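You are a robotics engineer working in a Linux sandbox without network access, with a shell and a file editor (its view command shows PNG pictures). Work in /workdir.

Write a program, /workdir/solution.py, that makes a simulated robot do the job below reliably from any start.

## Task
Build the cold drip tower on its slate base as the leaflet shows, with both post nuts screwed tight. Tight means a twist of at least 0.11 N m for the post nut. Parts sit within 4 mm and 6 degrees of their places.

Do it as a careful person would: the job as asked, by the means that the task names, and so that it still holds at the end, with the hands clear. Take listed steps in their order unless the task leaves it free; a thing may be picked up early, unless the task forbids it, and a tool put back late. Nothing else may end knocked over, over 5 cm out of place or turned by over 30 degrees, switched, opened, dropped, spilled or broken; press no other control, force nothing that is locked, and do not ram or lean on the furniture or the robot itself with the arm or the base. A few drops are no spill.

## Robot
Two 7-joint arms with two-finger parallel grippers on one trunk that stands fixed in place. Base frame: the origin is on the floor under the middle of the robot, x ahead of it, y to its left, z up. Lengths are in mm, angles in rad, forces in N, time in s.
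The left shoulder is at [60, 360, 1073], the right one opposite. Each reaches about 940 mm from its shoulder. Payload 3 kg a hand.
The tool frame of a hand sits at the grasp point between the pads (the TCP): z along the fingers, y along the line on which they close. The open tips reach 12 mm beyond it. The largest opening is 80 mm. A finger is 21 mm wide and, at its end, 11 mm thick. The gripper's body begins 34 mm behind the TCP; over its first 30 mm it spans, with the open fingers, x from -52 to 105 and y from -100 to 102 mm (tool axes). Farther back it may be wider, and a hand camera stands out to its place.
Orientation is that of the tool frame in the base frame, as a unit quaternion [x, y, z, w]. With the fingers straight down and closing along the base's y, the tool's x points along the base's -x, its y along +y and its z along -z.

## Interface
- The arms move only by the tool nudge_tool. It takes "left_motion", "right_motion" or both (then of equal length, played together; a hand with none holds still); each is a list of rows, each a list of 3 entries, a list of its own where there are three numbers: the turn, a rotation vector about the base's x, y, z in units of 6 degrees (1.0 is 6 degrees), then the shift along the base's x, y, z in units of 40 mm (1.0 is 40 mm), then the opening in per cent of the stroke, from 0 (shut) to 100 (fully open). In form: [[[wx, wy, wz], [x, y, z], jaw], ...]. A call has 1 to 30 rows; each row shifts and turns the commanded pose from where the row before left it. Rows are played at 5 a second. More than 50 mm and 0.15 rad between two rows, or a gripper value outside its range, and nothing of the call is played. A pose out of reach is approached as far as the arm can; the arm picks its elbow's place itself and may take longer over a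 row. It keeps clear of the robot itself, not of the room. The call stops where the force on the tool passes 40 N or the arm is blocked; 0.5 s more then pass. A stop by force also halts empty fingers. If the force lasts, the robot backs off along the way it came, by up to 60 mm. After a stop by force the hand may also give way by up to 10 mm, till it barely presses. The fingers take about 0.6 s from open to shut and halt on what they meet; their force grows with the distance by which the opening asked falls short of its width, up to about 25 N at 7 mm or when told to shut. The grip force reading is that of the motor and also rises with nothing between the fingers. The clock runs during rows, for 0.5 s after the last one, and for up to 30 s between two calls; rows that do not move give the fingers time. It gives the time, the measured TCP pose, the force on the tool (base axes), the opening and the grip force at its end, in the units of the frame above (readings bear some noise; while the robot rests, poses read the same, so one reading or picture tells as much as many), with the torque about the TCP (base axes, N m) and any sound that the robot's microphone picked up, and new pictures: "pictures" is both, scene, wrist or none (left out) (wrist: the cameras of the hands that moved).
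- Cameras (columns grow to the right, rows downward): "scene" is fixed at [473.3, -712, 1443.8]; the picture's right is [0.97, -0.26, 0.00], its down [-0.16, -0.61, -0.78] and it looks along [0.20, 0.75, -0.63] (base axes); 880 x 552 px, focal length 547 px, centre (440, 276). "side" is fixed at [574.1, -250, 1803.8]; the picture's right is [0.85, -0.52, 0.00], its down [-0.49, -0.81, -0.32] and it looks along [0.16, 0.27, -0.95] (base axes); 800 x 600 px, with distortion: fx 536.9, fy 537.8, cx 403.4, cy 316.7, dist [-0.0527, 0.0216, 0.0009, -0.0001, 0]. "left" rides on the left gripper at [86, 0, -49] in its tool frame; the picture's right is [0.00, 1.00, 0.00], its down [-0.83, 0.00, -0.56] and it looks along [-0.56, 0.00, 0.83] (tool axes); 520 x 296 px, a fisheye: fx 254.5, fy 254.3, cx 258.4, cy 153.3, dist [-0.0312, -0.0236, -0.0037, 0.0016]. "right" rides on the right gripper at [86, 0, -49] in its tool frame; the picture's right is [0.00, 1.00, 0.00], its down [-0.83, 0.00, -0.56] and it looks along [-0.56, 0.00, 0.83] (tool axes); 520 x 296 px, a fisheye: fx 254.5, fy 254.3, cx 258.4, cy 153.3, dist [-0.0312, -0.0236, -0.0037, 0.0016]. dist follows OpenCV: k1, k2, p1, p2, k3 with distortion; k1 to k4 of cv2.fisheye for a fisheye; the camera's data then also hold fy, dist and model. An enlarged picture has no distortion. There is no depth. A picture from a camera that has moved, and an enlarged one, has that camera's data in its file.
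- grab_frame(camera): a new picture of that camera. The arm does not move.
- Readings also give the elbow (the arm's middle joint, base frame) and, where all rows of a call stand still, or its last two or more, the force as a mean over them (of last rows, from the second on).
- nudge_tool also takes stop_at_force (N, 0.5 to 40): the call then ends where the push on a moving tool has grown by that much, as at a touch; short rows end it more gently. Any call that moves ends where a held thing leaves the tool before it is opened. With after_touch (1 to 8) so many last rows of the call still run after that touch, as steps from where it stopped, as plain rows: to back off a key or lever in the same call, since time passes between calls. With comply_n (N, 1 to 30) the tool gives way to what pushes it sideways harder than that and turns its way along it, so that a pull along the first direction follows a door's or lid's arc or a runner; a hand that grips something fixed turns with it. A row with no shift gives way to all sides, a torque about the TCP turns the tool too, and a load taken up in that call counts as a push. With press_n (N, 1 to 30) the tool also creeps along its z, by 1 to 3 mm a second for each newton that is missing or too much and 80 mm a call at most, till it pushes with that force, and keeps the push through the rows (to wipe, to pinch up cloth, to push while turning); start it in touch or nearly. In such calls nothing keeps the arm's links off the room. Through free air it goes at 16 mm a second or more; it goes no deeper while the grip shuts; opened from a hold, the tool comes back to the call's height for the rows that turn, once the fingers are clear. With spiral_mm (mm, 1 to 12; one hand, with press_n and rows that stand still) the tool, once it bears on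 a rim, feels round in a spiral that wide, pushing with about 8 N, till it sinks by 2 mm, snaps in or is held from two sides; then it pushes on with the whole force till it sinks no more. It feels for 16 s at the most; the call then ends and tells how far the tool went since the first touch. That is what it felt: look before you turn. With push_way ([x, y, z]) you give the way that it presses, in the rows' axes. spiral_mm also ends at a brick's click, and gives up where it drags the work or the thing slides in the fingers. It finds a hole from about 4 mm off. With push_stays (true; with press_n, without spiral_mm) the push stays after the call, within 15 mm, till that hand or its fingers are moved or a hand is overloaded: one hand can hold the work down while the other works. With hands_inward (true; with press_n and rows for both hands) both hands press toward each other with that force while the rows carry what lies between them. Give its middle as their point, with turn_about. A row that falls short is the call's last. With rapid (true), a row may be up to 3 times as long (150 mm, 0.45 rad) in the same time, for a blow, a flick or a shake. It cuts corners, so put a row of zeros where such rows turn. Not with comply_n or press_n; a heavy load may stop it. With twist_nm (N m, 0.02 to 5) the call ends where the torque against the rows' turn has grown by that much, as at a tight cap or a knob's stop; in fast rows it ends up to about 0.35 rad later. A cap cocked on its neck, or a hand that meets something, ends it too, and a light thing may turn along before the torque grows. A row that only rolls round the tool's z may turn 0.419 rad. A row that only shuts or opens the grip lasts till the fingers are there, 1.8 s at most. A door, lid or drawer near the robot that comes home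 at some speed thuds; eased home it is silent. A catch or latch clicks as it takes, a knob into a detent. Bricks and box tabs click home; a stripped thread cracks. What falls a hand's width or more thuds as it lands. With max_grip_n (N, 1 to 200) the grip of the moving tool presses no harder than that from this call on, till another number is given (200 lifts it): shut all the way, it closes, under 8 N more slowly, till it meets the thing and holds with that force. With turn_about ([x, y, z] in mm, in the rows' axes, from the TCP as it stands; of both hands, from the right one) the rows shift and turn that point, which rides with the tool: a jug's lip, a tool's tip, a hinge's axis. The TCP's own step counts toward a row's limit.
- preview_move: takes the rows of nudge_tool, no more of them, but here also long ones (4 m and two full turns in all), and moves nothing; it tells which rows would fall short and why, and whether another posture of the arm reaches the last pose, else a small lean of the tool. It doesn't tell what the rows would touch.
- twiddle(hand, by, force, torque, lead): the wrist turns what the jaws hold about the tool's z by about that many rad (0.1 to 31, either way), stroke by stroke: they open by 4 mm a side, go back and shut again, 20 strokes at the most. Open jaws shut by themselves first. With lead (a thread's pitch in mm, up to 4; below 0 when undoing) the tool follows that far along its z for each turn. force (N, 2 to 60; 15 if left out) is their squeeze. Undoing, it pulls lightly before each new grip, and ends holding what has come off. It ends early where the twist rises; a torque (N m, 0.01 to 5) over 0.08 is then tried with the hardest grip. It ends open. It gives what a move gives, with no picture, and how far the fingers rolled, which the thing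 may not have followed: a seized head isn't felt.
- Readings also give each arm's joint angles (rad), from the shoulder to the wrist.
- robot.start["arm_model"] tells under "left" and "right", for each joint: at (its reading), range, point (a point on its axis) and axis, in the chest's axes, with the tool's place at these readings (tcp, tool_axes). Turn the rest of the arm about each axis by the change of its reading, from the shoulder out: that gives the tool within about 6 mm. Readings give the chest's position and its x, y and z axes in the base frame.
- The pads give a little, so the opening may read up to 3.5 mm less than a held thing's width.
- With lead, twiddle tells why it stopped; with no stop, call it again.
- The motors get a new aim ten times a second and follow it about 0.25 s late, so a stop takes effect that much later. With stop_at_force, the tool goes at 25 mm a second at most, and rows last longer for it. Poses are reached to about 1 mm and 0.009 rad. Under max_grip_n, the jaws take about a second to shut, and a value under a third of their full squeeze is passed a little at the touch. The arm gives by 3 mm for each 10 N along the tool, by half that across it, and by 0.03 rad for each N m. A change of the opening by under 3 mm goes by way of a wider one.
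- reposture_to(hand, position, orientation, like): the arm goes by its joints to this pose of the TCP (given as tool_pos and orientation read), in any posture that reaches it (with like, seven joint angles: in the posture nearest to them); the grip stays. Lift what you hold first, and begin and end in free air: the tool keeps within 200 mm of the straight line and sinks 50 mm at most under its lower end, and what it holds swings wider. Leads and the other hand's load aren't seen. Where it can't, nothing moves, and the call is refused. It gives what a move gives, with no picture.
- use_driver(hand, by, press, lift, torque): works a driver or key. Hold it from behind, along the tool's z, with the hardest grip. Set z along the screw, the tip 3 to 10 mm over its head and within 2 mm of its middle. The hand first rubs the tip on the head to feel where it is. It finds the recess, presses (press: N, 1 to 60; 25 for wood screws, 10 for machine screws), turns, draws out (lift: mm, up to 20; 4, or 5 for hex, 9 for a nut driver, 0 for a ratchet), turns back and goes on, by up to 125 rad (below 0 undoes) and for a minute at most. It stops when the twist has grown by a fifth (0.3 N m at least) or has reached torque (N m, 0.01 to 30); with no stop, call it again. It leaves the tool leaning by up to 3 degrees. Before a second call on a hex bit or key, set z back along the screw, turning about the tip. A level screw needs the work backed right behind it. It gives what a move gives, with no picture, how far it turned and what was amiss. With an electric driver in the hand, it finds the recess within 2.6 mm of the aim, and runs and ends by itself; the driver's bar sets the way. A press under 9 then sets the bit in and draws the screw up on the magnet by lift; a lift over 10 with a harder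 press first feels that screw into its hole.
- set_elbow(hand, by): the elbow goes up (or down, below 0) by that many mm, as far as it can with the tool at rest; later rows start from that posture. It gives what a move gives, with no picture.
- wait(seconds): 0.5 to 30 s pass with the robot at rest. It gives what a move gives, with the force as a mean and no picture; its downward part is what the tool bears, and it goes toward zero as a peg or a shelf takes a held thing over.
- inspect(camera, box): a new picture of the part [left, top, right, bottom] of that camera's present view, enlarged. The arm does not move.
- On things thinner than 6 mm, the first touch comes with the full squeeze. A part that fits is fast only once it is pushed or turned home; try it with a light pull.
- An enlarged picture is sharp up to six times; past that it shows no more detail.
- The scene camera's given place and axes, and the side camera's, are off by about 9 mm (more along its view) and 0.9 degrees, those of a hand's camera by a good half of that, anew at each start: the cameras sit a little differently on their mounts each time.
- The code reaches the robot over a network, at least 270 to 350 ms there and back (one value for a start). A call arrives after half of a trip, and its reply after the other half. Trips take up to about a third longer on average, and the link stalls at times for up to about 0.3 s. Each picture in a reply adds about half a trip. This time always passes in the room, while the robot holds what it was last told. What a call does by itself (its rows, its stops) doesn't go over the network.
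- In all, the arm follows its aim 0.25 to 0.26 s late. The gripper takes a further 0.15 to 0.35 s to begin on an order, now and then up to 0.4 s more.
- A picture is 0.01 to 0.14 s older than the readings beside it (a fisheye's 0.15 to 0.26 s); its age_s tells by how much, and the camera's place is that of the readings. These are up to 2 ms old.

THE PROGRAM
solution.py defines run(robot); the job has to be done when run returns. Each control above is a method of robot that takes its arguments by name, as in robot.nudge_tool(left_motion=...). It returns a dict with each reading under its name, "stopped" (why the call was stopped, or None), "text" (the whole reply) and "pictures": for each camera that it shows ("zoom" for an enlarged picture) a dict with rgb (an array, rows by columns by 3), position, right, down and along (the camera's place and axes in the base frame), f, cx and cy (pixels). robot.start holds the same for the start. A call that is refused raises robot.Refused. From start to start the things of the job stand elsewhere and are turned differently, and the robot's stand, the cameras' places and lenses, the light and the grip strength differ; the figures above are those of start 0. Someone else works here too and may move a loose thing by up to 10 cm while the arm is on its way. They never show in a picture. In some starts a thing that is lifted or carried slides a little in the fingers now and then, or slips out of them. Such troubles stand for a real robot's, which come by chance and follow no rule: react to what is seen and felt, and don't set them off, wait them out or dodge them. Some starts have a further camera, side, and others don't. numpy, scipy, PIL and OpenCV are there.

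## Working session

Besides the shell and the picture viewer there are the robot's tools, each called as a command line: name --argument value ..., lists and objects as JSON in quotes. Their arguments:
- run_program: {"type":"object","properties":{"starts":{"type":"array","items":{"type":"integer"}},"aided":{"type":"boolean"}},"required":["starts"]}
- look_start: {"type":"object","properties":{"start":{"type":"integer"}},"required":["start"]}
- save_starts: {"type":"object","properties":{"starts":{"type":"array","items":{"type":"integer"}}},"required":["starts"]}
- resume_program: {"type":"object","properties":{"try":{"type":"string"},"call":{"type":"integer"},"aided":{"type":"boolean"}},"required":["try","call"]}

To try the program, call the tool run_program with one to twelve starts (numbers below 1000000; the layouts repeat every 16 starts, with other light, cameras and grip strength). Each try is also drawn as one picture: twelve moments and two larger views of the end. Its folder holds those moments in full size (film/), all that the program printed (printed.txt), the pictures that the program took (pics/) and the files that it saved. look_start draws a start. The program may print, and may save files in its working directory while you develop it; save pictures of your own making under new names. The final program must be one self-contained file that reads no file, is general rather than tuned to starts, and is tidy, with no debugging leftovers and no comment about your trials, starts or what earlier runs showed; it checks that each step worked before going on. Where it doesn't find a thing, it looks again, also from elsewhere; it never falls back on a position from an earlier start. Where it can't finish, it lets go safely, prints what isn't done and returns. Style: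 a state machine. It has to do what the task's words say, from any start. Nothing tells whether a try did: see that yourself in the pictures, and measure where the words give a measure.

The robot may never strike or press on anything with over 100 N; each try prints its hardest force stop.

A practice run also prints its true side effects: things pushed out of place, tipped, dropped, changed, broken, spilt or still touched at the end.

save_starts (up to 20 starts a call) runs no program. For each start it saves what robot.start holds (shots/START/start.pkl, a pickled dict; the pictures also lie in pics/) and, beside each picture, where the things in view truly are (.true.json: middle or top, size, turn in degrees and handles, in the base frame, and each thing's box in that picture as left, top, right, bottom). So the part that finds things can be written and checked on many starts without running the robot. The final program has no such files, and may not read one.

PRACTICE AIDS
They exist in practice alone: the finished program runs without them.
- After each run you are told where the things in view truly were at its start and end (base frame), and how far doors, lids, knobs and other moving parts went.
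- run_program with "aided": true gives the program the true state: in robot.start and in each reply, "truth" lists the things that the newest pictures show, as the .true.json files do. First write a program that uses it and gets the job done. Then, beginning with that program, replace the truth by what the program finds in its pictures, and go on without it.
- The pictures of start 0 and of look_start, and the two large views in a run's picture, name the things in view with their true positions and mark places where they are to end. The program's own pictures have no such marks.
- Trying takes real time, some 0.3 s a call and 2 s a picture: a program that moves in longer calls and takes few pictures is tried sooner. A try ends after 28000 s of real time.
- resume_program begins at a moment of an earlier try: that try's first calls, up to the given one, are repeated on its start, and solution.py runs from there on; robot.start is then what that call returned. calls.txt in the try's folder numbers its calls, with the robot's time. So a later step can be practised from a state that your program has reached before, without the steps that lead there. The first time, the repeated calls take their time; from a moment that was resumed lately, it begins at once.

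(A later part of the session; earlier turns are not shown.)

```bash
cd /workdir; cat src/70_plan.py src/60_arm.py
```

```text
# ---------------------------------------------------------------------------------------- plans

@dataclass(frozen=True)
class Step:
    """One part of the leaflet: where its foot goes on the base, and how deep it enters its seat.

    supports are the earlier steps that form the seat; none means the base.
    """
    kind: str
    along: float
    height: float
    entry: float
    supports: tuple = ()


LEAFLET = [
    Step("carafe", 0, 30, 6), Step("dark post", POST_X, 6, 24), Step("dark post", -POST_X, 6, 24),
    Step("funnel", 0, 101, 7, (0,)),
    Step("shelf", 0, 148, 24, (1, 2)),
    Step("glass", 0, 138, 20, (4,)), Step("pale post", POST_X, 158, 14, (1,)), Step("pale post", -POST_X, 158, 14, (2,)),
    Step("basket", 0, 170, 38, (5,)),
    Step("spreader", 0, 211, 7, (8,)),
    Step("shelf", 0, 276, 24, (6, 7)), Step("nut", POST_X, 293.5, 6.5, (6,)), Step("nut", -POST_X, 293.5, 6.5, (7,)),
    Step("tank", 0, 266, 20, (10,)),
    Step("lid", 0, 349, 7, (13,)), Step("needle", 0, 281, 86, (14,)),
]
UPPER_SHELF = LEAFLET[10]
NUT_TRAVEL, NUT_DROP = 7.5, 2.0

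# For each kind: how low the finger tips reach on it, its width there, and how far it is lifted.
HOLDS = {
    "carafe": (54, 58, 35), "dark post": (124, 22, 45), "funnel": (8.5, 58, 35), "shelf": (0.5, 56, 35),
    "glass": (46, 50, 45), "pale post": (100, 22, 35), "basket": (39.5, 52, 35), "spreader": (12.1, 14, 35),
    "nut": (4, 27, 35), "tank": (66, 58, 45), "lid": (8.5, 58, 35), "needle": (89, 17.6, 62),
}
STAND_OFF = 60.0
HOVER = 26.0
AWKWARD = 17.0


@dataclass
class Job:
    """A thing to be taken by an arm at a tool pose and put at a target; step is None off the tower."""
    thing: Thing
    target: np.ndarray
    step: Step
    arm: Arm
    pick: np.ndarray
    cost: float
    origin: np.ndarray = None
    tries: int = 0

    @property
    def entry(self):
        return entry(self.thing.kind, self.step)

    @property
    def drop(self):
        """How far above its seat the thing is let go: a nut finds its thread best when it is free."""
        return NUT_DROP if self.step and self.step.kind == "nut" else 0.0


def entry(kind, step):
    """How deep a kind enters its seat on the tower, or else its stand."""
    return step.entry if step else HOLDS[kind][2] - HOVER


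def drawn_back(pose, by=STAND_OFF):
    return shifted(pose, -by * pose[..., :3, 2])


def opening_for(kind):
    return min(FULL_OPENING, HOLDS[kind][1] + 20)


def spins(kind):
    """The turns about its own axis that leave a kind the same."""
    angles = np.arange(0, 360, 180 if kind == "shelf" else 8) * DEG
    return frame(np.zeros(3), turn(np.outer(angles, UP)))


def grips(kind):
    """Tool poses in a kind's own frame from which to take it, and what speaks against each."""
    tilts = np.array([0, -6, 6, -12, 12, -22, 22, -32, 32, -42, 42, -52, 52, 62, -75, 75, -90, 90]) * DEG
    choices = grid(tilts, [0, 5, 22, 42, 54] if kind == "shelf" else [0, 4.5, 8, 10], [0, 40, 80] if "post" in kind else [0])
    tilt, short, lower = choices[(choices[:, 2] == 0) | (np.abs(choices[:, 0]) > 40 * DEG)].T
    height = HOLDS[kind][0] - lower + 12 * np.cos(tilt) + 10.5 * np.abs(np.sin(tilt))
    zero = np.zeros(len(tilt))
    holds = tool_poses(np.column_stack([short * np.where(tilt < 0, -1, 1), zero, height, zero, zero, tilt]))
    against = 7 * tilt ** 2 + 1.5 * (tilt != 0) + lower / 10
    if kind == "shelf":
        seen_edge_on = tilt < -15 * DEG
        return holds, against + short / 12 + 3 * seen_edge_on + 4 * (short > 50)
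    return holds, against + short / 2.5 + (2.5 * short / HOLDS[kind][1]) ** 3


def stance_costs(arm, thing, holds, things, rise, margin=2.5):
    """For each of some holds and each spin: the tool's pose at a thing, and its cost or infinity."""
    room, opening = arm.room, opening_for(thing.kind)
    poses = (thing.pose @ spins(thing.kind) @ holds[:, None]).reshape(-1, 4, 4)
    least, alive = np.full((3, len(poses)), np.inf), np.arange(len(poses))
    for up, back in ((0, 0), (1, 0), (0, 1), (0.5, 0), (0, 0.33), (0, 0.66)):
        moved = shifted(poses[alive], up * rise * UP - back * STAND_OFF * poses[alive, :3, 2])
        least[:, alive] = np.minimum(least[:, alive], room.margins(arm.limb, moved, opening, things))
        able = least[:2, alive].min(axis=0) > margin
        if not up:
            balls = hand_balls(opening)
            able &= (thing.distance(apply(moved, balls[:, :3])) - balls[:, 3]).min(axis=1) > 2 * margin - 3
        alive = alive[able]
        if not len(alive):
            break
    costs = np.full(len(poses), np.inf)
    if len(alive):
        fine, rough, leeway = least[:, alive]
        costs[alive] = 24 / fine + 56 / rough + 50 / (leeway + 6) - 1
        costs[alive] += 0.25 * np.abs(arm.limb.state(poses[alive])[:, 3] + arm.limb.side * 0.8)
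    for pose in arm.shunned:
        costs += 12 * np.exp(-np.sum(((poses - pose) * [2, 2, 2, 0.03]) ** 2, axis=(1, 2)))
    return poses.reshape(len(holds), -1, 4, 4), costs.reshape(len(holds), -1)


def plan(arms, thing, target, step, things, limit=1000):
    """The best way to take a thing and put it at a target, if one costs less than a limit."""
    holds, against = grips(thing.kind)
    things = [other for other in things if other is not thing]
    best = None
    for some in np.array_split(np.argsort(against), -(-len(against) // 6)):
        for arm in arms:
            if limit < against[some].min() + 4:
                return best
            picks, costs = stance_costs(arm, thing, holds[some], things, HOLDS[thing.kind][2])
            total = against[some] + costs.min(axis=1)
            able = total < limit
            if able.any():
                there, rise = Thing(thing.kind, target), HOVER + entry(thing.kind, step)
                total[able] += stance_costs(arm, there, holds[some][able], things, rise)[1].min(axis=1)
            k = total.argmin()
            if total[k] < limit:
                best, limit = Job(thing, target, step, arm, picks[k, costs[k].argmin()], total[k]), total[k]
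    return best


def nominal(base, step):
    """The pose that the leaflet gives a part."""
    return base.pose @ frame([step.along, 0, step.height])


def screwed_down(base, step):
    return shifted(nominal(base, step), -NUT_TRAVEL * UP)


def matches(thing, pose):
    """Whether a thing is at a pose, but for a spin that leaves it the same."""
    off = thing.middle - Thing(thing.kind, pose).middle
    swing = norm(thing.pose[:3, 2] - pose[:3, 2])
    if thing.kind == "shelf":
        swing = max(swing, norm(np.cross(thing.pose[:3, 0], pose[:3, 0])))
    doubt = thing.shape.height / 80
    return norm(off[:2]) < 4 + doubt and abs(off[2]) < 2.8 + doubt and swing < 5 * DEG


def threaded(thing, base, step):
    """Whether a thing is a nut on the thread of its post, which it would lift if it were pulled."""
    return thing.kind == "nut" and norm(spot(thing.pose) - spot(nominal(base, step), -NUT_TRAVEL / 2)) < 7


def screwing(arms, nut, step, things):
    """The job of taking a nut from straight above to screw it down, for the arm on its side; or None."""
    base = arms[0].room.base
    down = screwed_down(base, step)
    down[:2, 3] = spot(nut.pose)[:2]
    arm = max(arms, key=lambda arm: arm.limb.side * (spot(down) - spot(base.pose))[1])
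    hold = tool_poses(np.array([[0, 0, 19.0, 0, 0, 0]]))
    picks, costs = stance_costs(arm, Thing("nut", down), hold, [other for other in things if other is not nut], 0)
    return Job(nut, down, step, arm, picks[0, costs.argmin()], costs.min()) if np.isfinite(costs.min()) else None


def bracing(arm, shelf, things):
    """The tool pose at which an arm holds the upper shelf by one end, clear of the other hand; or None."""
    tilts = np.array([-35, -45, -55, -65, 55, 65, 75]) * DEG
    holds = tool_poses(np.array([[POST_X * np.sign(tilt), 0, 6, 0, 0, tilt] for tilt in tilts]))
    others = [other for other in things if other is not shelf] + [arm.other.sweep]
    poses, costs = stance_costs(arm, shelf, holds, others, 0)
    costs += 3 * tilts[:, None] ** 2
    return poses.reshape(-1, 4, 4)[costs.argmin()] if np.isfinite(costs.min()) else None


def seat(base, step, supports, near):
    """The pose of a part on its supports as they stand, spun about its axis as near a pose as it goes.

    It errs toward the leaflet's place, so that the play of the parts does not add up.
    """
    pose = nominal(base, step)
    if supports:
        mouths = np.array([spot(other.pose, spot(pose, step.entry)[2] - spot(other.pose)[2]) for other in supports])
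        pose[:2, 3] += 0.75 * (mouths.mean(axis=0) - spot(pose))[:2]
        skew = (mouths[0] - mouths[-1]) @ pose[:3, 1] / (2 * POST_X)
        pose[:3, :3] = turn(0.5 * skew * UP) @ pose[:3, :3]
    spin = wrap(heading(near) - heading(pose))
    return pose @ frame(rotation=turn((np.round(spin / np.pi) * np.pi if step.kind == "shelf" else spin) * UP))


def room_by(room, seated, step, thing):
    """The things that will be in the room when it is a step's turn and the thing is taken for it."""
    if step is next(step for step in LEAFLET if step not in seated):
        return room.things
    index = LEAFLET.index(step)
    built = [Thing(other.kind, nominal(room.base, other)) for other in LEAFLET[:index] if other not in seated]
    used = {other.kind for other in built}
    return built + [other for other in room.things
                    if other.kind not in used or other is thing or other in seated.values()]


def free_places(room, thing):
    """Poses in which a thing can rest clear of all else: upright, or, if it lies, lying some other way."""
    others = room.without(thing) + [Thing(step.kind, nominal(room.base, step)) for step in LEAFLET]
    upright, poses = room.base.pose[:3, :3], []
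    rotations = [upright]
    if thing.kind in ("dark post", "needle", "glass", "tank"):
        poses = [frame(spot(stand.pose), upright) for stand in room.things if stand.kind == STANDS[thing.kind]]
        poses, rotations = [pose for pose in poses if not overlaps(Thing(thing.kind, pose), others)], []
    lying = list(turn(np.outer(np.arange(0, 360, 60) * DEG, UP)) @ thing.pose[:3, :3])
    places, balls = room.places(20, border=-50), thing.shape.balls
    points = np.column_stack([places, np.full(len(places), room.floor + 5)])
    space = np.min([other.distance(points) for other in others], axis=0) - thing.shape.radius * (thing.kind != "shelf")
    worth = np.minimum(space, 75) - 0.25 * np.abs(places[:, 0] - spot(room.base.pose)[0] + 20)
    worth -= 0.08 * norm(places - thing.middle[:2]) + 1000 * (space < 25)
    for k in range(8):
        place = places[worth.argmax()]
        worth[norm(places - place) < 60] = -np.inf
        for rotation in rotations + lying * (k < 3 and bool(lean(thing.pose) > 30 * DEG)):
            pose = resting(thing.kind, rotation, place, room.floor)
            if room.gaps(apply(pose, balls[:, :3]), balls[:, 3], others).min() > 15:
                poses.append(pose)
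    return poses


def shift_aside(arms, room, seated, thing, step, limit):
    """A job that stands a thing elsewhere, if that and its step from there cost less than a limit."""
    others, best = [other for other in room_by(room, seated, step, thing) if other is not thing], None
    for pose in free_places(room, thing):
        later = plan(arms, Thing(thing.kind, pose), nominal(room.base, step), step, others, limit - 4)
        job = later and plan(arms, thing, pose, None, room.things, limit - later.cost)
        if job:
            best, limit = job, job.cost + later.cost - 3
    return best


def next_job(arms, room, seated, vetted):
    """The next step of the leaflet; but first a part is moved that would be hard to get at its turn."""
    todo = [step for step in LEAFLET if step not in seated]
    first = None
    for kind in dict.fromkeys(step.kind for step in todo):
        things = [thing for thing in room.things if thing.kind == kind and thing not in seated.values()]
        turns = [step for step in todo if step.kind == kind]
        if kind != todo[0].kind and all(thing in vetted for thing in things):
            continue
        jobs = {(thing, step): plan(arms, thing, nominal(room.base, step), step, room_by(room, seated, step, thing))
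                for thing in things for step in turns}
        costs = {pair: job.cost if job else 1000 for pair, job in jobs.items()}
        pairs = min((list(zip(order, turns)) for order in itertools.permutations(things)),
                    key=lambda pairs: sum(costs[pair] for pair in pairs))
        for thing, step in pairs:
            if costs[thing, step] > AWKWARD and (thing not in vetted or step is todo[0]):
                job = shift_aside(arms, room, seated, thing, step, costs[thing, step] - 2)
                if job:
                    return job
            vetted.append(thing)
            if step is todo[0]:
                first = jobs[thing, step]
    return first


# ----------------------------------------------------------------------------------------- arms

FULL_OPENING = 80.0
CAMERA_PLACE = (86.0, 0.0, -49.4)
SAG_PER_NEWTON = 0.55


class Trouble(Exception):
    """Something did not go as meant."""


class Arm:
    """One arm with its hand, its camera and what it holds."""

    def __init__(self, robot, name, room):
        self.robot, self.name, self.room = robot, name, room
        start = robot.start
        self.limb = Limb(np.add(start["chest position"], start["arm_model"][name]["point"][0]))
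        self.other = self.held = self.grip = self.width = None
        self.shunned = []
        self.misreading, self.lag = np.zeros(3), np.zeros(3)
        self.read(start)
        self.aim, self.opening = self.tool, FULL_OPENING
        self.lens = start["pictures"][name]
        self.eye = frame(CAMERA_PLACE, (inverse(self.tool) @ camera_pose(self.lens))[:3, :3])
        self.mount = np.eye(4)
        self.rest = tool_poses(np.array([575, 520 * self.limb.side, 1090, 0, 0, 0]))

    def read(self, reply):
        rotation = Rotation.from_quat(reply[self.name + "_orientation"]).as_matrix()
        self.reading = np.array(reply[self.name + "_tool_pos"])
        self.tool = frame(self.reading - self.misreading, rotation)
        self.joints = reply[self.name + "_joint angles"]
        self.gap = reply[self.name + "_finger_gap"]
        if self.held:
            self.held.pose = self.tool @ self.grip

    def hold(self, thing):
        """Notes that a thing, at its present pose, is in the fingers."""
        self.held, self.grip, self.width = thing, inverse(self.tool) @ thing.pose, self.gap

    @property
    def load(self):
        if self.held:
            balls = self.held.shape.balls
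            return np.column_stack([apply(self.grip, balls[:, :3]), balls[:, 3]])
        return None

    @property
    def sweep(self):
        """The space that the hand fills when it rolls."""
        return Thing("turning hand", self.tool @ frame(rotation=DOWNWARD))

    def clearance(self, poses):
        things = self.room.without(self.held)
        return self.room.clearance(self.limb, poses, max(self.gap, self.opening), things, self.load)

    def play(self, poses, **options):
        """Moves the hand through poses, one to a row; returns why it was stopped, or None."""
        for first in range(0, len(poses), 30):
            rows = []
            for pose in poses[first:first + 30]:
                spin = turn_vector(pose[:3, :3] @ self.aim[:3, :3].T) / (6 * DEG)
                shift = (spot(pose) - spot(self.aim)) / 40
                rows.append([spin.tolist(), shift.tolist(), 100 * self.opening / FULL_OPENING])
                self.aim = pose
            reply = self.robot.nudge_tool(**{self.name + "_motion": rows}, **options)
            self.read(reply)
            miss, pressed = spot(self.tool) - spot(self.aim), options.get("press_n", 0)
            cut_short = reply["stopped"] or norm(miss) > 12
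            if cut_short or pressed:
                sag = 0 if cut_short else SAG_PER_NEWTON * pressed
                self.aim = shifted(self.tool, sag * self.tool[:3, 2] - self.lag)
            else:
                self.lag += 0.5 * (np.clip(miss, -3, 3) - self.lag)
                self.aim = shifted(self.aim, miss - np.clip(miss, -3, 3))
            if self.held and self.gap < self.width - 5:
                self.held = None
                raise Trouble(f"the {self.name} hand has lost what it held")
            if cut_short:
                return reply["stopped"] or "it fell short"
        return None

    def glide(self, states, last=3.0):
        """Moves from the present aim through states, slowing at each and near things; the last row is that long."""
        rows = [states[0]]
        for k, (a, b) in enumerate(zip(states, states[1:])):
            length, ending = stride(a, b), last if k == len(states) - 2 else 5.0
            count = int(np.ceil(max(1, length * np.pi / 2 / 38, np.pi / 2 * np.sqrt(length / ending))))
            rows += [a + (b - a) * (1 - np.cos(np.pi * (n + 1) / count)) / 2 for n in range(count)]
        longest = np.maximum(1.9 * self.clearance(tool_poses(np.array(rows)))[0], 10)
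        rows = [np.linspace(a, b, int(stride(a, b) / most) + 2)[1:]
                for a, b, most in zip(rows, rows[1:], np.minimum(longest[1:], longest[:-1]))]
        stopped = self.play(tool_poses(np.vstack(rows)))
        if stopped:
            raise Trouble(f"the {self.name} arm was held up: {stopped}")

    def go(self, pose, last=3.0):
        """Moves straight to a pose."""
        self.glide(self.limb.state(np.array([self.aim, pose])), last)

    def route(self, pose, *hands):
        start, goal = self.limb.state(np.array([self.aim, pose]))
        things = self.room.without(self.held) + list(hands)
        return self.room.route(self.limb, start, goal, max(self.gap, self.opening), things, self.load)

    def follow(self, pose, last):
        states = self.route(pose, self.other.sweep)
        if states is None:
            raise Trouble(f"the {self.name} arm finds no clear way")
        self.glide(states, last)

    def travel(self, pose, last=3.0):
        """Moves to a pose round whatever is in the way; an arm that twists on the way is set right first."""
        try:
            self.follow(pose, last)
        except Trouble:
            if abs(self.joints[2]) < 1.3:
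                raise
        if abs(self.joints[2]) >= 1.3:
            self.retire()
            self.follow(pose, last)

    def retire(self):
        """Goes to rest, and takes up the plain posture there."""
        if norm(spot(self.aim) - spot(self.rest)) > 30:
            self.follow(self.rest, last=8.0)
        if abs(self.joints[2]) > 0.4:
            out = spot(self.rest) - self.limb.shoulder
            swing = -self.limb.side * np.arctan2(out[1], out[0])
            with contextlib.suppress(self.robot.Refused):
                self.read(self.robot.reposture_to(
                    hand=self.name, position=spot(self.rest).tolist(), like=[swing, 0, 0, 2.05, 0, 1.1, swing],
                    orientation=Rotation.from_matrix(self.rest[:3, :3]).as_quat().tolist()))
                self.aim = self.rest

    def feel(self, shift, force, step=2.0):
        """Moves by a shift in short rows until the hand meets that force; tells whether it did."""
        count = int(np.ceil(norm(shift) / step))
        poses = shifted(self.aim, np.outer(np.arange(1, count + 1) / count, shift))
        return bool(self.play(poses, stop_at_force=force))

    def steer(self, pose, force):
        """Brings the hand itself, and not just its aim, to a pose nearby; tells whether it met that force."""
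        shift = spot(pose) - self.lag - spot(self.aim)
        spin = turn_vector(pose[:3, :3] @ self.tool[:3, :3].T)
        count = int(np.ceil(max(norm(shift) / 2.5, norm(spin) / 0.02))) + 1
        share = np.sin(np.arange(1, count + 1) / count * np.pi / 2)[:, None]
        poses = frame(spot(self.aim) + share * shift, turn(share * spin) @ self.aim[:3, :3])
        return bool(self.play(poses, stop_at_force=force))

    def roll(self, angle, step, **options):
        """Rolls the hand about its own z, as far as the wrist goes; returns why it was stopped, or None."""
        wound = -self.limb.side * (self.joints[6] - Limb.ROLL_MIDDLE)
        angle = np.clip(wound + angle, 0.25 - Limb.ROLL_RANGE, Limb.ROLL_RANGE - 0.25) - wound
        angles = np.linspace(0, angle, int(abs(angle) / step) + 2)[1:]
        return self.play(self.aim @ frame(rotation=turn(np.outer(angles, UP))), **options)

    def set_jaws(self, opening):
        self.opening = min(opening, FULL_OPENING)
        self.play(np.array([self.aim]))

    def look(self, points):
        """An enlarged picture that takes in some points."""
        local = apply(inverse(self.tool @ self.eye @ self.mount), points)
        slant = np.minimum(np.arctan2(norm(local[:, :2]), local[:, 2]), 1.2)
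        spread = slant * np.polyval([*self.lens["dist"][::-1], 1], slant ** 2)
        pixels = unit(local[:, :2]) * spread[:, None] * self.lens["f"] + [self.lens["cx"], self.lens["cy"]]
        size = np.array(self.lens["rgb"].shape[1::-1])
        low, high = np.clip(pixels.min(axis=0), 0, size - 40), np.clip(pixels.max(axis=0), 40, size)
        return self.look_at_box([*low, *np.maximum(high, low + 40)])

    def look_at_box(self, box):
        """An enlarged picture of a box of pixels; it is taken anew while the hand still settles."""
        for _ in range(4):
            picture = self.robot.inspect(camera=self.name, box=[int(edge) for edge in box])["pictures"]["zoom"]
            before, self.tool = self.tool, camera_pose(picture) @ inverse(self.eye)
            drift = inverse(before) @ self.tool
            if norm(spot(drift)) < 1.6 and norm(turn_vector(drift[:3, :3])) < 0.23 * DEG:
                break
        self.misreading += 0.4 * (self.reading - spot(self.tool) - self.misreading)
        if self.held:
            self.held.pose = self.tool @ self.grip
        return View(picture, self.mount, self.tool, self.gap)

    def look_at(self, *things, border=6.0):
        """An enlarged picture of some things."""
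        return self.look(np.vstack([apply(thing.pose, thing.shape.hull(border)) for thing in things]))

    def viewpoints(self, point, distance, yaws, tilts):
        """Tool poses from which the camera has a point in the part of its view clear of the fingers."""
        poses = tool_poses(grid([0], [0], [0], yaws, [0], tilts))
        sight = apply(self.eye, distance * np.array([[0, -np.sin(9 * DEG), np.cos(9 * DEG)]]))
        return shifted(poses, point - apply(poses, sight)[:, 0])
```

```bash
cd /workdir; cat src/10_head.py src/30_parts.py src/50_room.py
```

```text
"""Builds the cold drip tower of the leaflet with two arms and their hand cameras.

The parts are found by fitting their outlines to enlarged pictures of the hand cameras. Each is
then fetched along a path that is checked against a model of the room, measured once more in the
fingers, lowered into its seat by feel, and checked by its height and by a picture.
Lengths are in mm, angles in rad, forces in N; poses are 4 x 4 matrices in the base frame.
"""
import contextlib
import itertools
from dataclasses import dataclass
from functools import cached_property

import cv2
import numpy as np
from scipy.optimize import least_squares
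from scipy.sparse.csgraph import dijkstra
from scipy.spatial.transform import Rotation

# ------------------------------------------------------------------------------------- geometry

UP = np.array([0.0, 0.0, 1.0])
DOWNWARD = np.diag([-1.0, 1.0, -1.0])
DEG = np.pi / 180


def norm(v):
    return np.linalg.norm(v, axis=-1)


def unit(v):
    return v / (norm(v)[..., None] + 1e-12)


def dot(a, b):
    return np.sum(a * b, axis=-1)


def across(v, axis):
    """The part of v that is square to a unit axis."""
    return v - dot(v, axis)[..., None] * axis


def wrap(angle):
    return (angle + np.pi) % (2 * np.pi) - np.pi


def turn(vector):
    vector = np.asarray(vector, float)
    return Rotation.from_rotvec(vector.reshape(-1, 3)).as_matrix().reshape(vector.shape + (3,))


def turn_vector(rotation):
    return Rotation.from_matrix(rotation).as_rotvec()


def turn_between(a, b):
    """The least rotation that takes the unit vector a to b."""
    axis = np.cross(a, b)
    return turn(unit(axis) * np.arctan2(norm(axis), dot(a, b))[..., None])


def frame(position=(0, 0, 0), rotation=np.eye(3)):
    position, rotation = np.asarray(position, float), np.asarray(rotation, float)
    pose = np.zeros(np.broadcast_shapes(position.shape[:-1], rotation.shape[:-2]) + (4, 4))
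    pose[..., :3, :3], pose[..., :3, 3], pose[..., 3, 3] = rotation, position, 1
    return pose


def inverse(pose):
    return np.linalg.inv(pose)


def apply(pose, points):
    """Points (n, 3) under one pose, or under each of many."""
    return points @ np.swapaxes(pose[..., :3, :3], -1, -2) + pose[..., None, :3, 3]


def spot(pose, height=0.0):
    """The point at that height on the z axis of a pose."""
    return pose[..., :3, 3] + height * pose[..., :3, 2]


def shifted(pose, shift):
    return frame(spot(pose) + shift, pose[..., :3, :3])


def lean(pose):
    return np.arccos(np.clip(pose[..., 2, 2], -1, 1))


def heading(pose):
    return np.arctan2(pose[..., 1, 0], pose[..., 0, 0])


def grid(*axes):
    return np.array(list(itertools.product(*axes)), float)


def box_around(point, reach):
    return point + grid(*[[-r, r] for r in np.broadcast_to(reach, 3)])


def steps(reach, step):
    """Evenly spaced values from -reach to reach."""
    n = int(np.ceil(reach / step))
    return np.arange(-n, n + 1) * step


# ---------------------------------------------------------------------------------------- parts

POST_X = 74.0
SHAPES = {
    "base": Slab(200, 110, 30, [(-POST_X, 4.5), (POST_X, 4.5)], [(33.5, 36.2), (31.3, 36.2)]),
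    "shelf": Slab(184, 56, 10, [(-POST_X, 4.5), (POST_X, 4.5), (0, 19)]),
    "dark post": Turned([(0, 0), (1.9, 0), (3.8, 3), (3.8, 24), (10.9, 24), (10.9, 142), (3.8, 142),
                         (3.8, 163), (1.9, 166), (0, 166)], unseen=[(3.8, 3), (3.8, 163)]),
    "pale post": Turned([(0, 0), (10.9, 0), (10.9, 118), (3.85, 118), (3.85, 140.5), (3, 142), (0, 142)],
                        unseen=[(3.85, 140.5)]),
    "carafe": Turned([(0, 0), (29, 0), (29, 78), (26.5, 78), (26.5, 5), (0, 5)], clear=True),
    "funnel": Turned([(5, 0), (23.7, 0), (25.7, 2), (25.7, 7), (29, 7), (29, 17), (24, 17), (5, 2)]),
    "glass": Turned([(0, 0), (6, 0), (18, 10), (18, 20), (25, 20), (25, 70), (22.5, 70), (22.5, 24),
                     (0, 24)], clear=True, unseen=[(6, 0), (18, 10), (18, 20)]),
    "basket": Turned([(0, 0), (19.7, 0), (21.7, 2), (21.7, 38), (26, 38), (26, 48), (19, 48), (19, 20),
                      (0, 20)], unseen=[(19, 20), (19.7, 0), (21.7, 38)]),
    "spreader": Turned([(0, 0), (16.5, 0), (18, 2), (18, 6.8), (26.1, 6.8), (26.1, 9.8), (7, 9.8), (7, 21.9),
                        (0, 21.9)], unseen=[(18, 2)]),
    "nut": Turned([(0, 0), (10.3, 0), (10.3, 5.7), (13.7, 5.7), (13.7, 15.7), (11.05, 19.7), (0, 19.7)]),
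    "tank": Turned([(0, 0), (6, 0), (18, 10), (18, 20), (29, 20), (29, 90), (26.5, 90), (26.5, 24),
                    (0, 24)], clear=True, unseen=[(6, 0), (18, 10), (18, 20)]),
    "lid": Turned([(3.5, 0), (24.2, 0), (25.7, 2), (25.7, 7), (29.1, 7), (29.1, 18), (7, 18), (3.5, 14)]),
    "needle": Turned([(0, 0), (0.8, 0), (2.6, 6), (2.6, 88), (8.8, 88), (8.8, 102), (0, 102)],
                     unseen=[(0.8, 0), (2.6, 6)]),
    "shelf rest": Slab(170, 50, 10, []),
    "ring": Turned([(18.7, 0), (24.8, 0), (24.8, 20.3), (18.7, 20.3)], unseen=[(18.7, 0)]),
    "post stand": Turned([(4.5, 0), (13.5, 0), (13.5, 22), (4.5, 22)]),
    "peg": Turned([(0, 0), (4, 0), (4, 14), (0, 14)]),
    "needle stand": Turned([(3.7, 0), (11.4, 0), (11.4, 40), (3.7, 40)]),
    "needle in its stand": Turned([(0, 0), (11.4, 0), (11.4, 40), (2.6, 40), (2.6, 88), (8.8, 88),
                                   (8.8, 102), (0, 102)]),
    "turning hand": Turned([(0, 0), (50, 0), (50, 30), (118, 30), (118, 170), (150, 170), (150, 300), (0, 300)]),
}
STANDS = {"dark post": "post stand", "pale post": "peg", "needle": "needle stand", "shelf": "shelf rest",
          "glass": "ring", "tank": "ring"}
RAISED = {"shelf": 10.0}

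# Lightness, redness and blueness against the mat, and how much the lightness may vary.
TINTS = {
    "dark post": (-1.3, 0.37, -0.3, 0.35), "pale post": (-0.35, 0.1, -0.23, 0.3),
    "shelf": (-1.0, 0.34, -0.26, 0.3), "carafe": (-0.75, 0.28, -0.3, 0.4),
    "funnel": (-0.1, 0.0, 0.0, 0.2), "basket": (-0.7, 0.0, 0.0, 0.5),
    "spreader": (-0.7, 0.48, -0.44, 0.7), "nut": (-1.3, 0.0, 0.05, 0.4),
    "tank": (-0.7, -0.33, 0.31, 0.45), "lid": (-1.05, 0.3, -0.21, 0.3),
    "needle": (-0.65, 0.22, -0.68, 0.55), "needle in its stand": (-0.55, 0.2, -0.38, 0.5),
    "ring": (-0.55, 0.2, -0.3, 0.4),
}


@dataclass(eq=False)
class Thing:
    kind: str
    pose: np.ndarray

    @property
    def shape(self):
        return SHAPES[self.kind]

    @property
    def middle(self):
        return spot(self.pose, self.shape.height / 2)

    def distance(self, points):
        return self.shape.distance((points - spot(self.pose)) @ self.pose[:3, :3])

    def hides(self, points, eye):
        local = apply(inverse(self.pose), np.vstack([points, eye]))
        return in_the_way(self.shape, local[:-1], local[-1])


# ----------------------------------------------------------------------------- room and routes

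TABLE_HEIGHT = 748.0
MAT_MIDDLE, MAT_HALF, MAT_THICKNESS = np.array([71.0, 0]), np.array([210.0, 380]), 8.0
AMPLE = 40.0
TRAVEL_GAP = 22.0
FINGER_BALLS = 12
STATE_SCALE = np.array([1, 1, 1, 200, 200, 200.0])


def tool_poses(states):
    """Poses of a hand from its states: x, y, z, yaw, roll and tilt (camera upward is above 0)."""
    rotation = Rotation.from_euler("ZXY", states[..., 3:].reshape(-1, 3)).as_matrix() @ DOWNWARD
    return frame(states[..., :3], rotation.reshape(states.shape[:-1] + (3, 3)))


def stride(a, b):
    """The length of the way between two states, a turn counted by how far the hand's edges go."""
    return max(norm(b[:3] - a[:3]), 270 * norm(b[3:] - a[3:]))


def hand_balls(gap):
    """Spheres (x, y, z, radius) that fill a hand in its tool frame; the fingers come first."""
    fingers = [[x, s * (gap / 2 + out), z, r] for xs, out, z, r in
               (((-4, 4), 6, 5.5, 6.5), ((-4, 4), 6.5, -4, 6.5), ((0,), 10, -15, 10.5), ((0,), 13, -28, 13))
               for x in xs for s in (-1, 1)]
    body = [grid([0], steps(53, 13.25), [-83.4], [49.5]), grid([0], [-84, -70, 70, 84], [-57], [20.5]),
            grid([0], [-72, 72], [-84, -100], [31]), grid([-41], [-7, 7], [-59, -77], [13])]
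    camera = [[90, 0, -70, 24], [65, 0, -83, 13]]
    wrist = [grid([0], steps(44, 22), [-130], [50]), grid([0], [-68, 68], [-140], [34]),
             grid([0], [0], [-165, -200, -242], [50])]
    return np.vstack([fingers, *body, camera, *wrist])


class Limb:
    """The build of one arm: what it reaches, and where its links then are."""

    UPPER, FORE, WRIST, HAND, DROP = 326.6, 392.8, 88.0, 207.0, 12.1 * DEG
    ROLL_MIDDLE, ROLL_RANGE = -0.785, 2.86
    LINK_RADII = [70] * 9 + [78]

    def __init__(self, shoulder):
        self.shoulder = shoulder
        self.side = np.sign(shoulder[1])

    def state(self, poses):
        """The states of tool poses, with the yaw counted the way that the wrist can wind."""
        many = poses.reshape(-1, 4, 4)
        angles, out = Rotation.from_matrix(many[:, :3, :3] @ DOWNWARD).as_euler("ZXY"), spot(many) - self.shoulder
        about = np.arctan2(out[:, 1], out[:, 0]) + self.side * (self.ROLL_MIDDLE + self.posture(many)[2])
        angles[:, 0] = about + wrap(angles[:, 0] - about)
        return np.column_stack([spot(many), angles]).reshape(poses.shape[:-2] + (6,))

    def posture(self, poses):
        """For each tool pose: the joints' leeway (about mm), spheres along the forearm, and the wrist's roll."""
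        axis, hub = poses[:, :3, 2], spot(poses, -self.HAND)
        back = unit(across(self.shoulder + 300 * UP - hub, axis))
        for _ in range(5):
            wrist = hub + self.WRIST * back
            span, way = norm(wrist - self.shoulder), unit(wrist - self.shoulder)
            up = unit(across(UP, way))
            along = np.minimum((span ** 2 + self.UPPER ** 2 - self.FORE ** 2) / (2 * span), self.UPPER)
            elbow = self.shoulder + along[:, None] * way
            elbow += np.sqrt(np.maximum(self.UPPER ** 2 - along ** 2, 0))[:, None] * up
            line = unit(wrist - elbow)
            top = unit(across(up, line))
            forearm = line * np.cos(self.DROP) - top * np.sin(self.DROP)
            back = -unit(across(forearm, axis))
        bend = np.arccos(np.clip(dot(forearm, axis), -1, 1))
        twist = np.arccos(np.clip(-dot(unit(across(axis, forearm)), unit(across(top, forearm))), -1, 1))
        roll = np.arctan2(dot(np.cross(back, poses[:, :3, 0]), axis), dot(back, poses[:, :3, 0]))
        roll = wrap(-self.side * roll - self.ROLL_MIDDLE)
        outward = dot(elbow - self.shoulder, unit(across(way, UP)))
        angles = np.min([bend - 0.25, 2.6 - bend, 2.0 - twist, self.ROLL_RANGE - 0.12 - np.abs(roll)], axis=0)
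        leeway = np.min([self.UPPER + self.FORE - span, outward - 25, 200 * angles], axis=0)
        inward = -self.side * unit(np.cross(forearm, axis))
        centres = [wrist - s * forearm + k * inward for s, k in
                   ((0, 0), (55, 0), (110, 0), (165, 0), (220, 0), (280, 0), (0, 78), (55, 78), (110, 70))]
        return leeway, np.stack(centres + [(hub + wrist) / 2 - 18 * axis], axis=1), roll


class Room:
    """The table with its things, the leaflet behind them and the wall shelf above."""

    def __init__(self):
        self.things = []
        self.base = None

    @property
    def floor(self):
        return TABLE_HEIGHT if self.base is None else spot(self.base.pose)[2]

    @property
    def middle(self):
        """The middle of the mat, seen from above."""
        return np.zeros(2) if self.base is None else spot(self.base.pose)[:2] + MAT_MIDDLE

    def add(self, thing, with_stand):
        """Notes a thing; one that stands is set exactly upright, on its stand if it has one."""
        self.things.append(thing)
        if lean(thing.pose) < 4 * DEG:
            foot = np.append(thing.middle[:2], self.level(thing.middle))
            rotation = turn(heading(thing.pose) * UP)
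            raised = RAISED.get(thing.kind, 0)
            thing.pose = frame(foot + raised * (spot(thing.pose)[2] - foot[2] > raised / 2) * UP, rotation)
            if with_stand and STANDS.get(thing.kind, "ring") != "ring":
                self.things.append(Thing(STANDS[thing.kind], frame(foot, rotation)))

    def without(self, *things):
        return [thing for thing in self.things if thing not in things]

    def beyond_mat(self, points):
        """How far each point lies outside the mat, seen from above; below 0 inside."""
        if self.base is None:
            return np.full(points.shape[:-1], -AMPLE)
        return (np.abs(points[..., :2] - self.middle) - MAT_HALF).max(axis=-1)

    def level(self, points):
        """The height of the mat or the table under each point."""
        return self.floor - MAT_THICKNESS * (self.beyond_mat(points) > 0)

    def ground(self, points):
        """The distance of each point from the mat and the table."""
        up, out = points[..., 2] - self.floor, self.beyond_mat(points) - 1
        return np.minimum(up + MAT_THICKNESS, np.where(out > 0, np.hypot(out, np.maximum(up, 0)), up))

    def places(self, step, border=28):
        """Points all over the mat and the strip of table round it."""
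        return self.middle + grid(*[steps(half + border, step) for half in MAT_HALF])

    def walls(self, points):
        if self.base is None:
            return np.full(points.shape[:-1], AMPLE * 10)
        out, up = points[..., 0] - spot(self.base.pose)[0], points[..., 2] - self.floor
        before, below = 150 - out, 515 - up
        shelf = np.hypot(np.maximum(before, 0), np.maximum(below, 0)) + np.minimum(np.maximum(before, below), 0)
        return np.minimum(shelf, 0.93 * (290 + 0.4 * up - out))

    def gaps(self, centres, radii, things):
        """The gap between each of many spheres and the nearest of some things, up to AMPLE."""
        least, radii = np.full(centres.shape[:-1], AMPLE), np.broadcast_to(radii, centres.shape[:-1])
        low = (centres - radii[..., None]).reshape(-1, 3).min(axis=0)
        high = (centres + radii[..., None]).reshape(-1, 3).max(axis=0)
        for thing in things:
            middle, reach = thing.middle, np.hypot(thing.shape.radius, thing.shape.height / 2) + AMPLE
            if np.all((middle > low - reach) & (middle < high + reach)):
                apart = centres - middle
                near = np.einsum("...i,...i", apart, apart) < (radii + reach) ** 2
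                least[near] = np.minimum(least[near], thing.distance(centres[near]) - radii[near])
        return least

    def margins(self, limb, poses, gap, things, load=None):
        """For each tool pose: the least of the well known gaps, which are those of the fingers and
        those to the table; the least of all other gaps; and the leeway of the joints."""
        leeway, links, _ = limb.posture(poses)
        fine, rough, some = np.full(len(poses), -AMPLE), np.full(len(poses), -AMPLE), leeway > 0
        if some.any():
            balls = hand_balls(gap) if load is None else np.vstack([hand_balls(gap), load])
            centres = np.concatenate([apply(poses[some], balls[:, :3]), links[some]], axis=1)
            radii = np.concatenate([balls[:, 3], Limb.LINK_RADII])
            over_floor = self.ground(centres) - radii
            over_floor[:, :FINGER_BALLS] = np.where(over_floor[:, :FINGER_BALLS] > 0.5, AMPLE, -1)
            other_arm = limb.side * centres[..., 1] + 340 - radii
            gaps = np.min([self.gaps(centres, radii, things), self.walls(centres) - radii, other_arm], axis=0)
            fine[some] = np.minimum(gaps[:, :FINGER_BALLS].min(axis=1), over_floor.min(axis=1))
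            rough[some] = gaps[:, FINGER_BALLS:].min(axis=1)
        return fine, rough, leeway

    def clearance(self, limb, poses, gap, things, load=None):
        """For each tool pose, the least gap of arm, hand and load, and the leeway of the joints."""
        fine, rough, leeway = self.margins(limb, poses, gap, things, load)
        return np.minimum(fine, rough), leeway

    def route(self, limb, start, goal, gap, things, load=None):
        """States that lead from start to goal clear of everything, by preference high up; or None."""
        end_gaps, end_leeway = self.clearance(limb, tool_poses(np.array([start, goal])), gap, things, load)
        if end_leeway[1] <= 0 or end_gaps[1] < 0:
            return None

        def free(states):
            clear, leeway = self.clearance(limb, tool_poses(states), gap, things, load)
            away = norm((states[:, None] - [start, goal]) * STATE_SCALE)
            wanted = np.minimum(travel_gap, (end_gaps - 1.5 + 0.0055 * travel_gap * away).min(axis=1))
            return ((clear >= wanted) & (leeway > 0)) | (away[:, 0] < 12)

        for count, travel_gap in ((60, TRAVEL_GAP), (300, TRAVEL_GAP), (300, TRAVEL_GAP / 2), (900, TRAVEL_GAP / 3)):
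            nodes = self._waypoints(limb, start, goal, count)
            nodes = np.vstack([start, goal, nodes[free(nodes)][:count // 5 + 30]])
            apart = nodes[:, None] - nodes
            low = np.clip((self.floor + 210 - nodes[:, 2]) / 120, 0, 1)
            cost = norm(apart * STATE_SCALE) + 1.5 * norm(apart[..., :2]) * (low[:, None] + low) + 50
            known = set()
            for _ in range(count * 2):
                total, before = dijkstra(cost, indices=0, return_predecessors=True)
                if np.isinf(total[1]):
                    break
                chain = [1]
                while chain[0]:
                    chain.insert(0, before[chain[0]])
                for a, b in zip(chain, chain[1:]):
                    if (a, b) not in known:
                        samples = int(norm(apart[a, b] * STATE_SCALE) / 9) + 2
                        if not free(np.linspace(nodes[a], nodes[b], samples)).all():
                            cost[a, b] = cost[b, a] = 0
                            break
                        known.add((a, b))
                else:
                    return nodes[chain]
        return None

    def _waypoints(self, limb, start, goal, count):
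        ends = np.array([start, goal])
        heights = [start[2], goal[2]] + list(self.floor + np.array([170, 215, 280, 350, 420]))
        plain = [[*place[:2], z, *way[3:]] for z in heights for place in ends for way in ends]
        chance = np.random.default_rng(count)
        mixed = start + (goal - start) * np.clip(chance.uniform(-0.4, 1.4, (count, 6)), 0, 1)
        mixed[:, :3] += chance.uniform([-170, -130, -20], [30, 130, 240], (count, 3))
        mixed[:, 3] += chance.normal(0, 0.5, count) * (np.arange(count) % 3 == 0)
        return np.vstack([plain, mixed])
```

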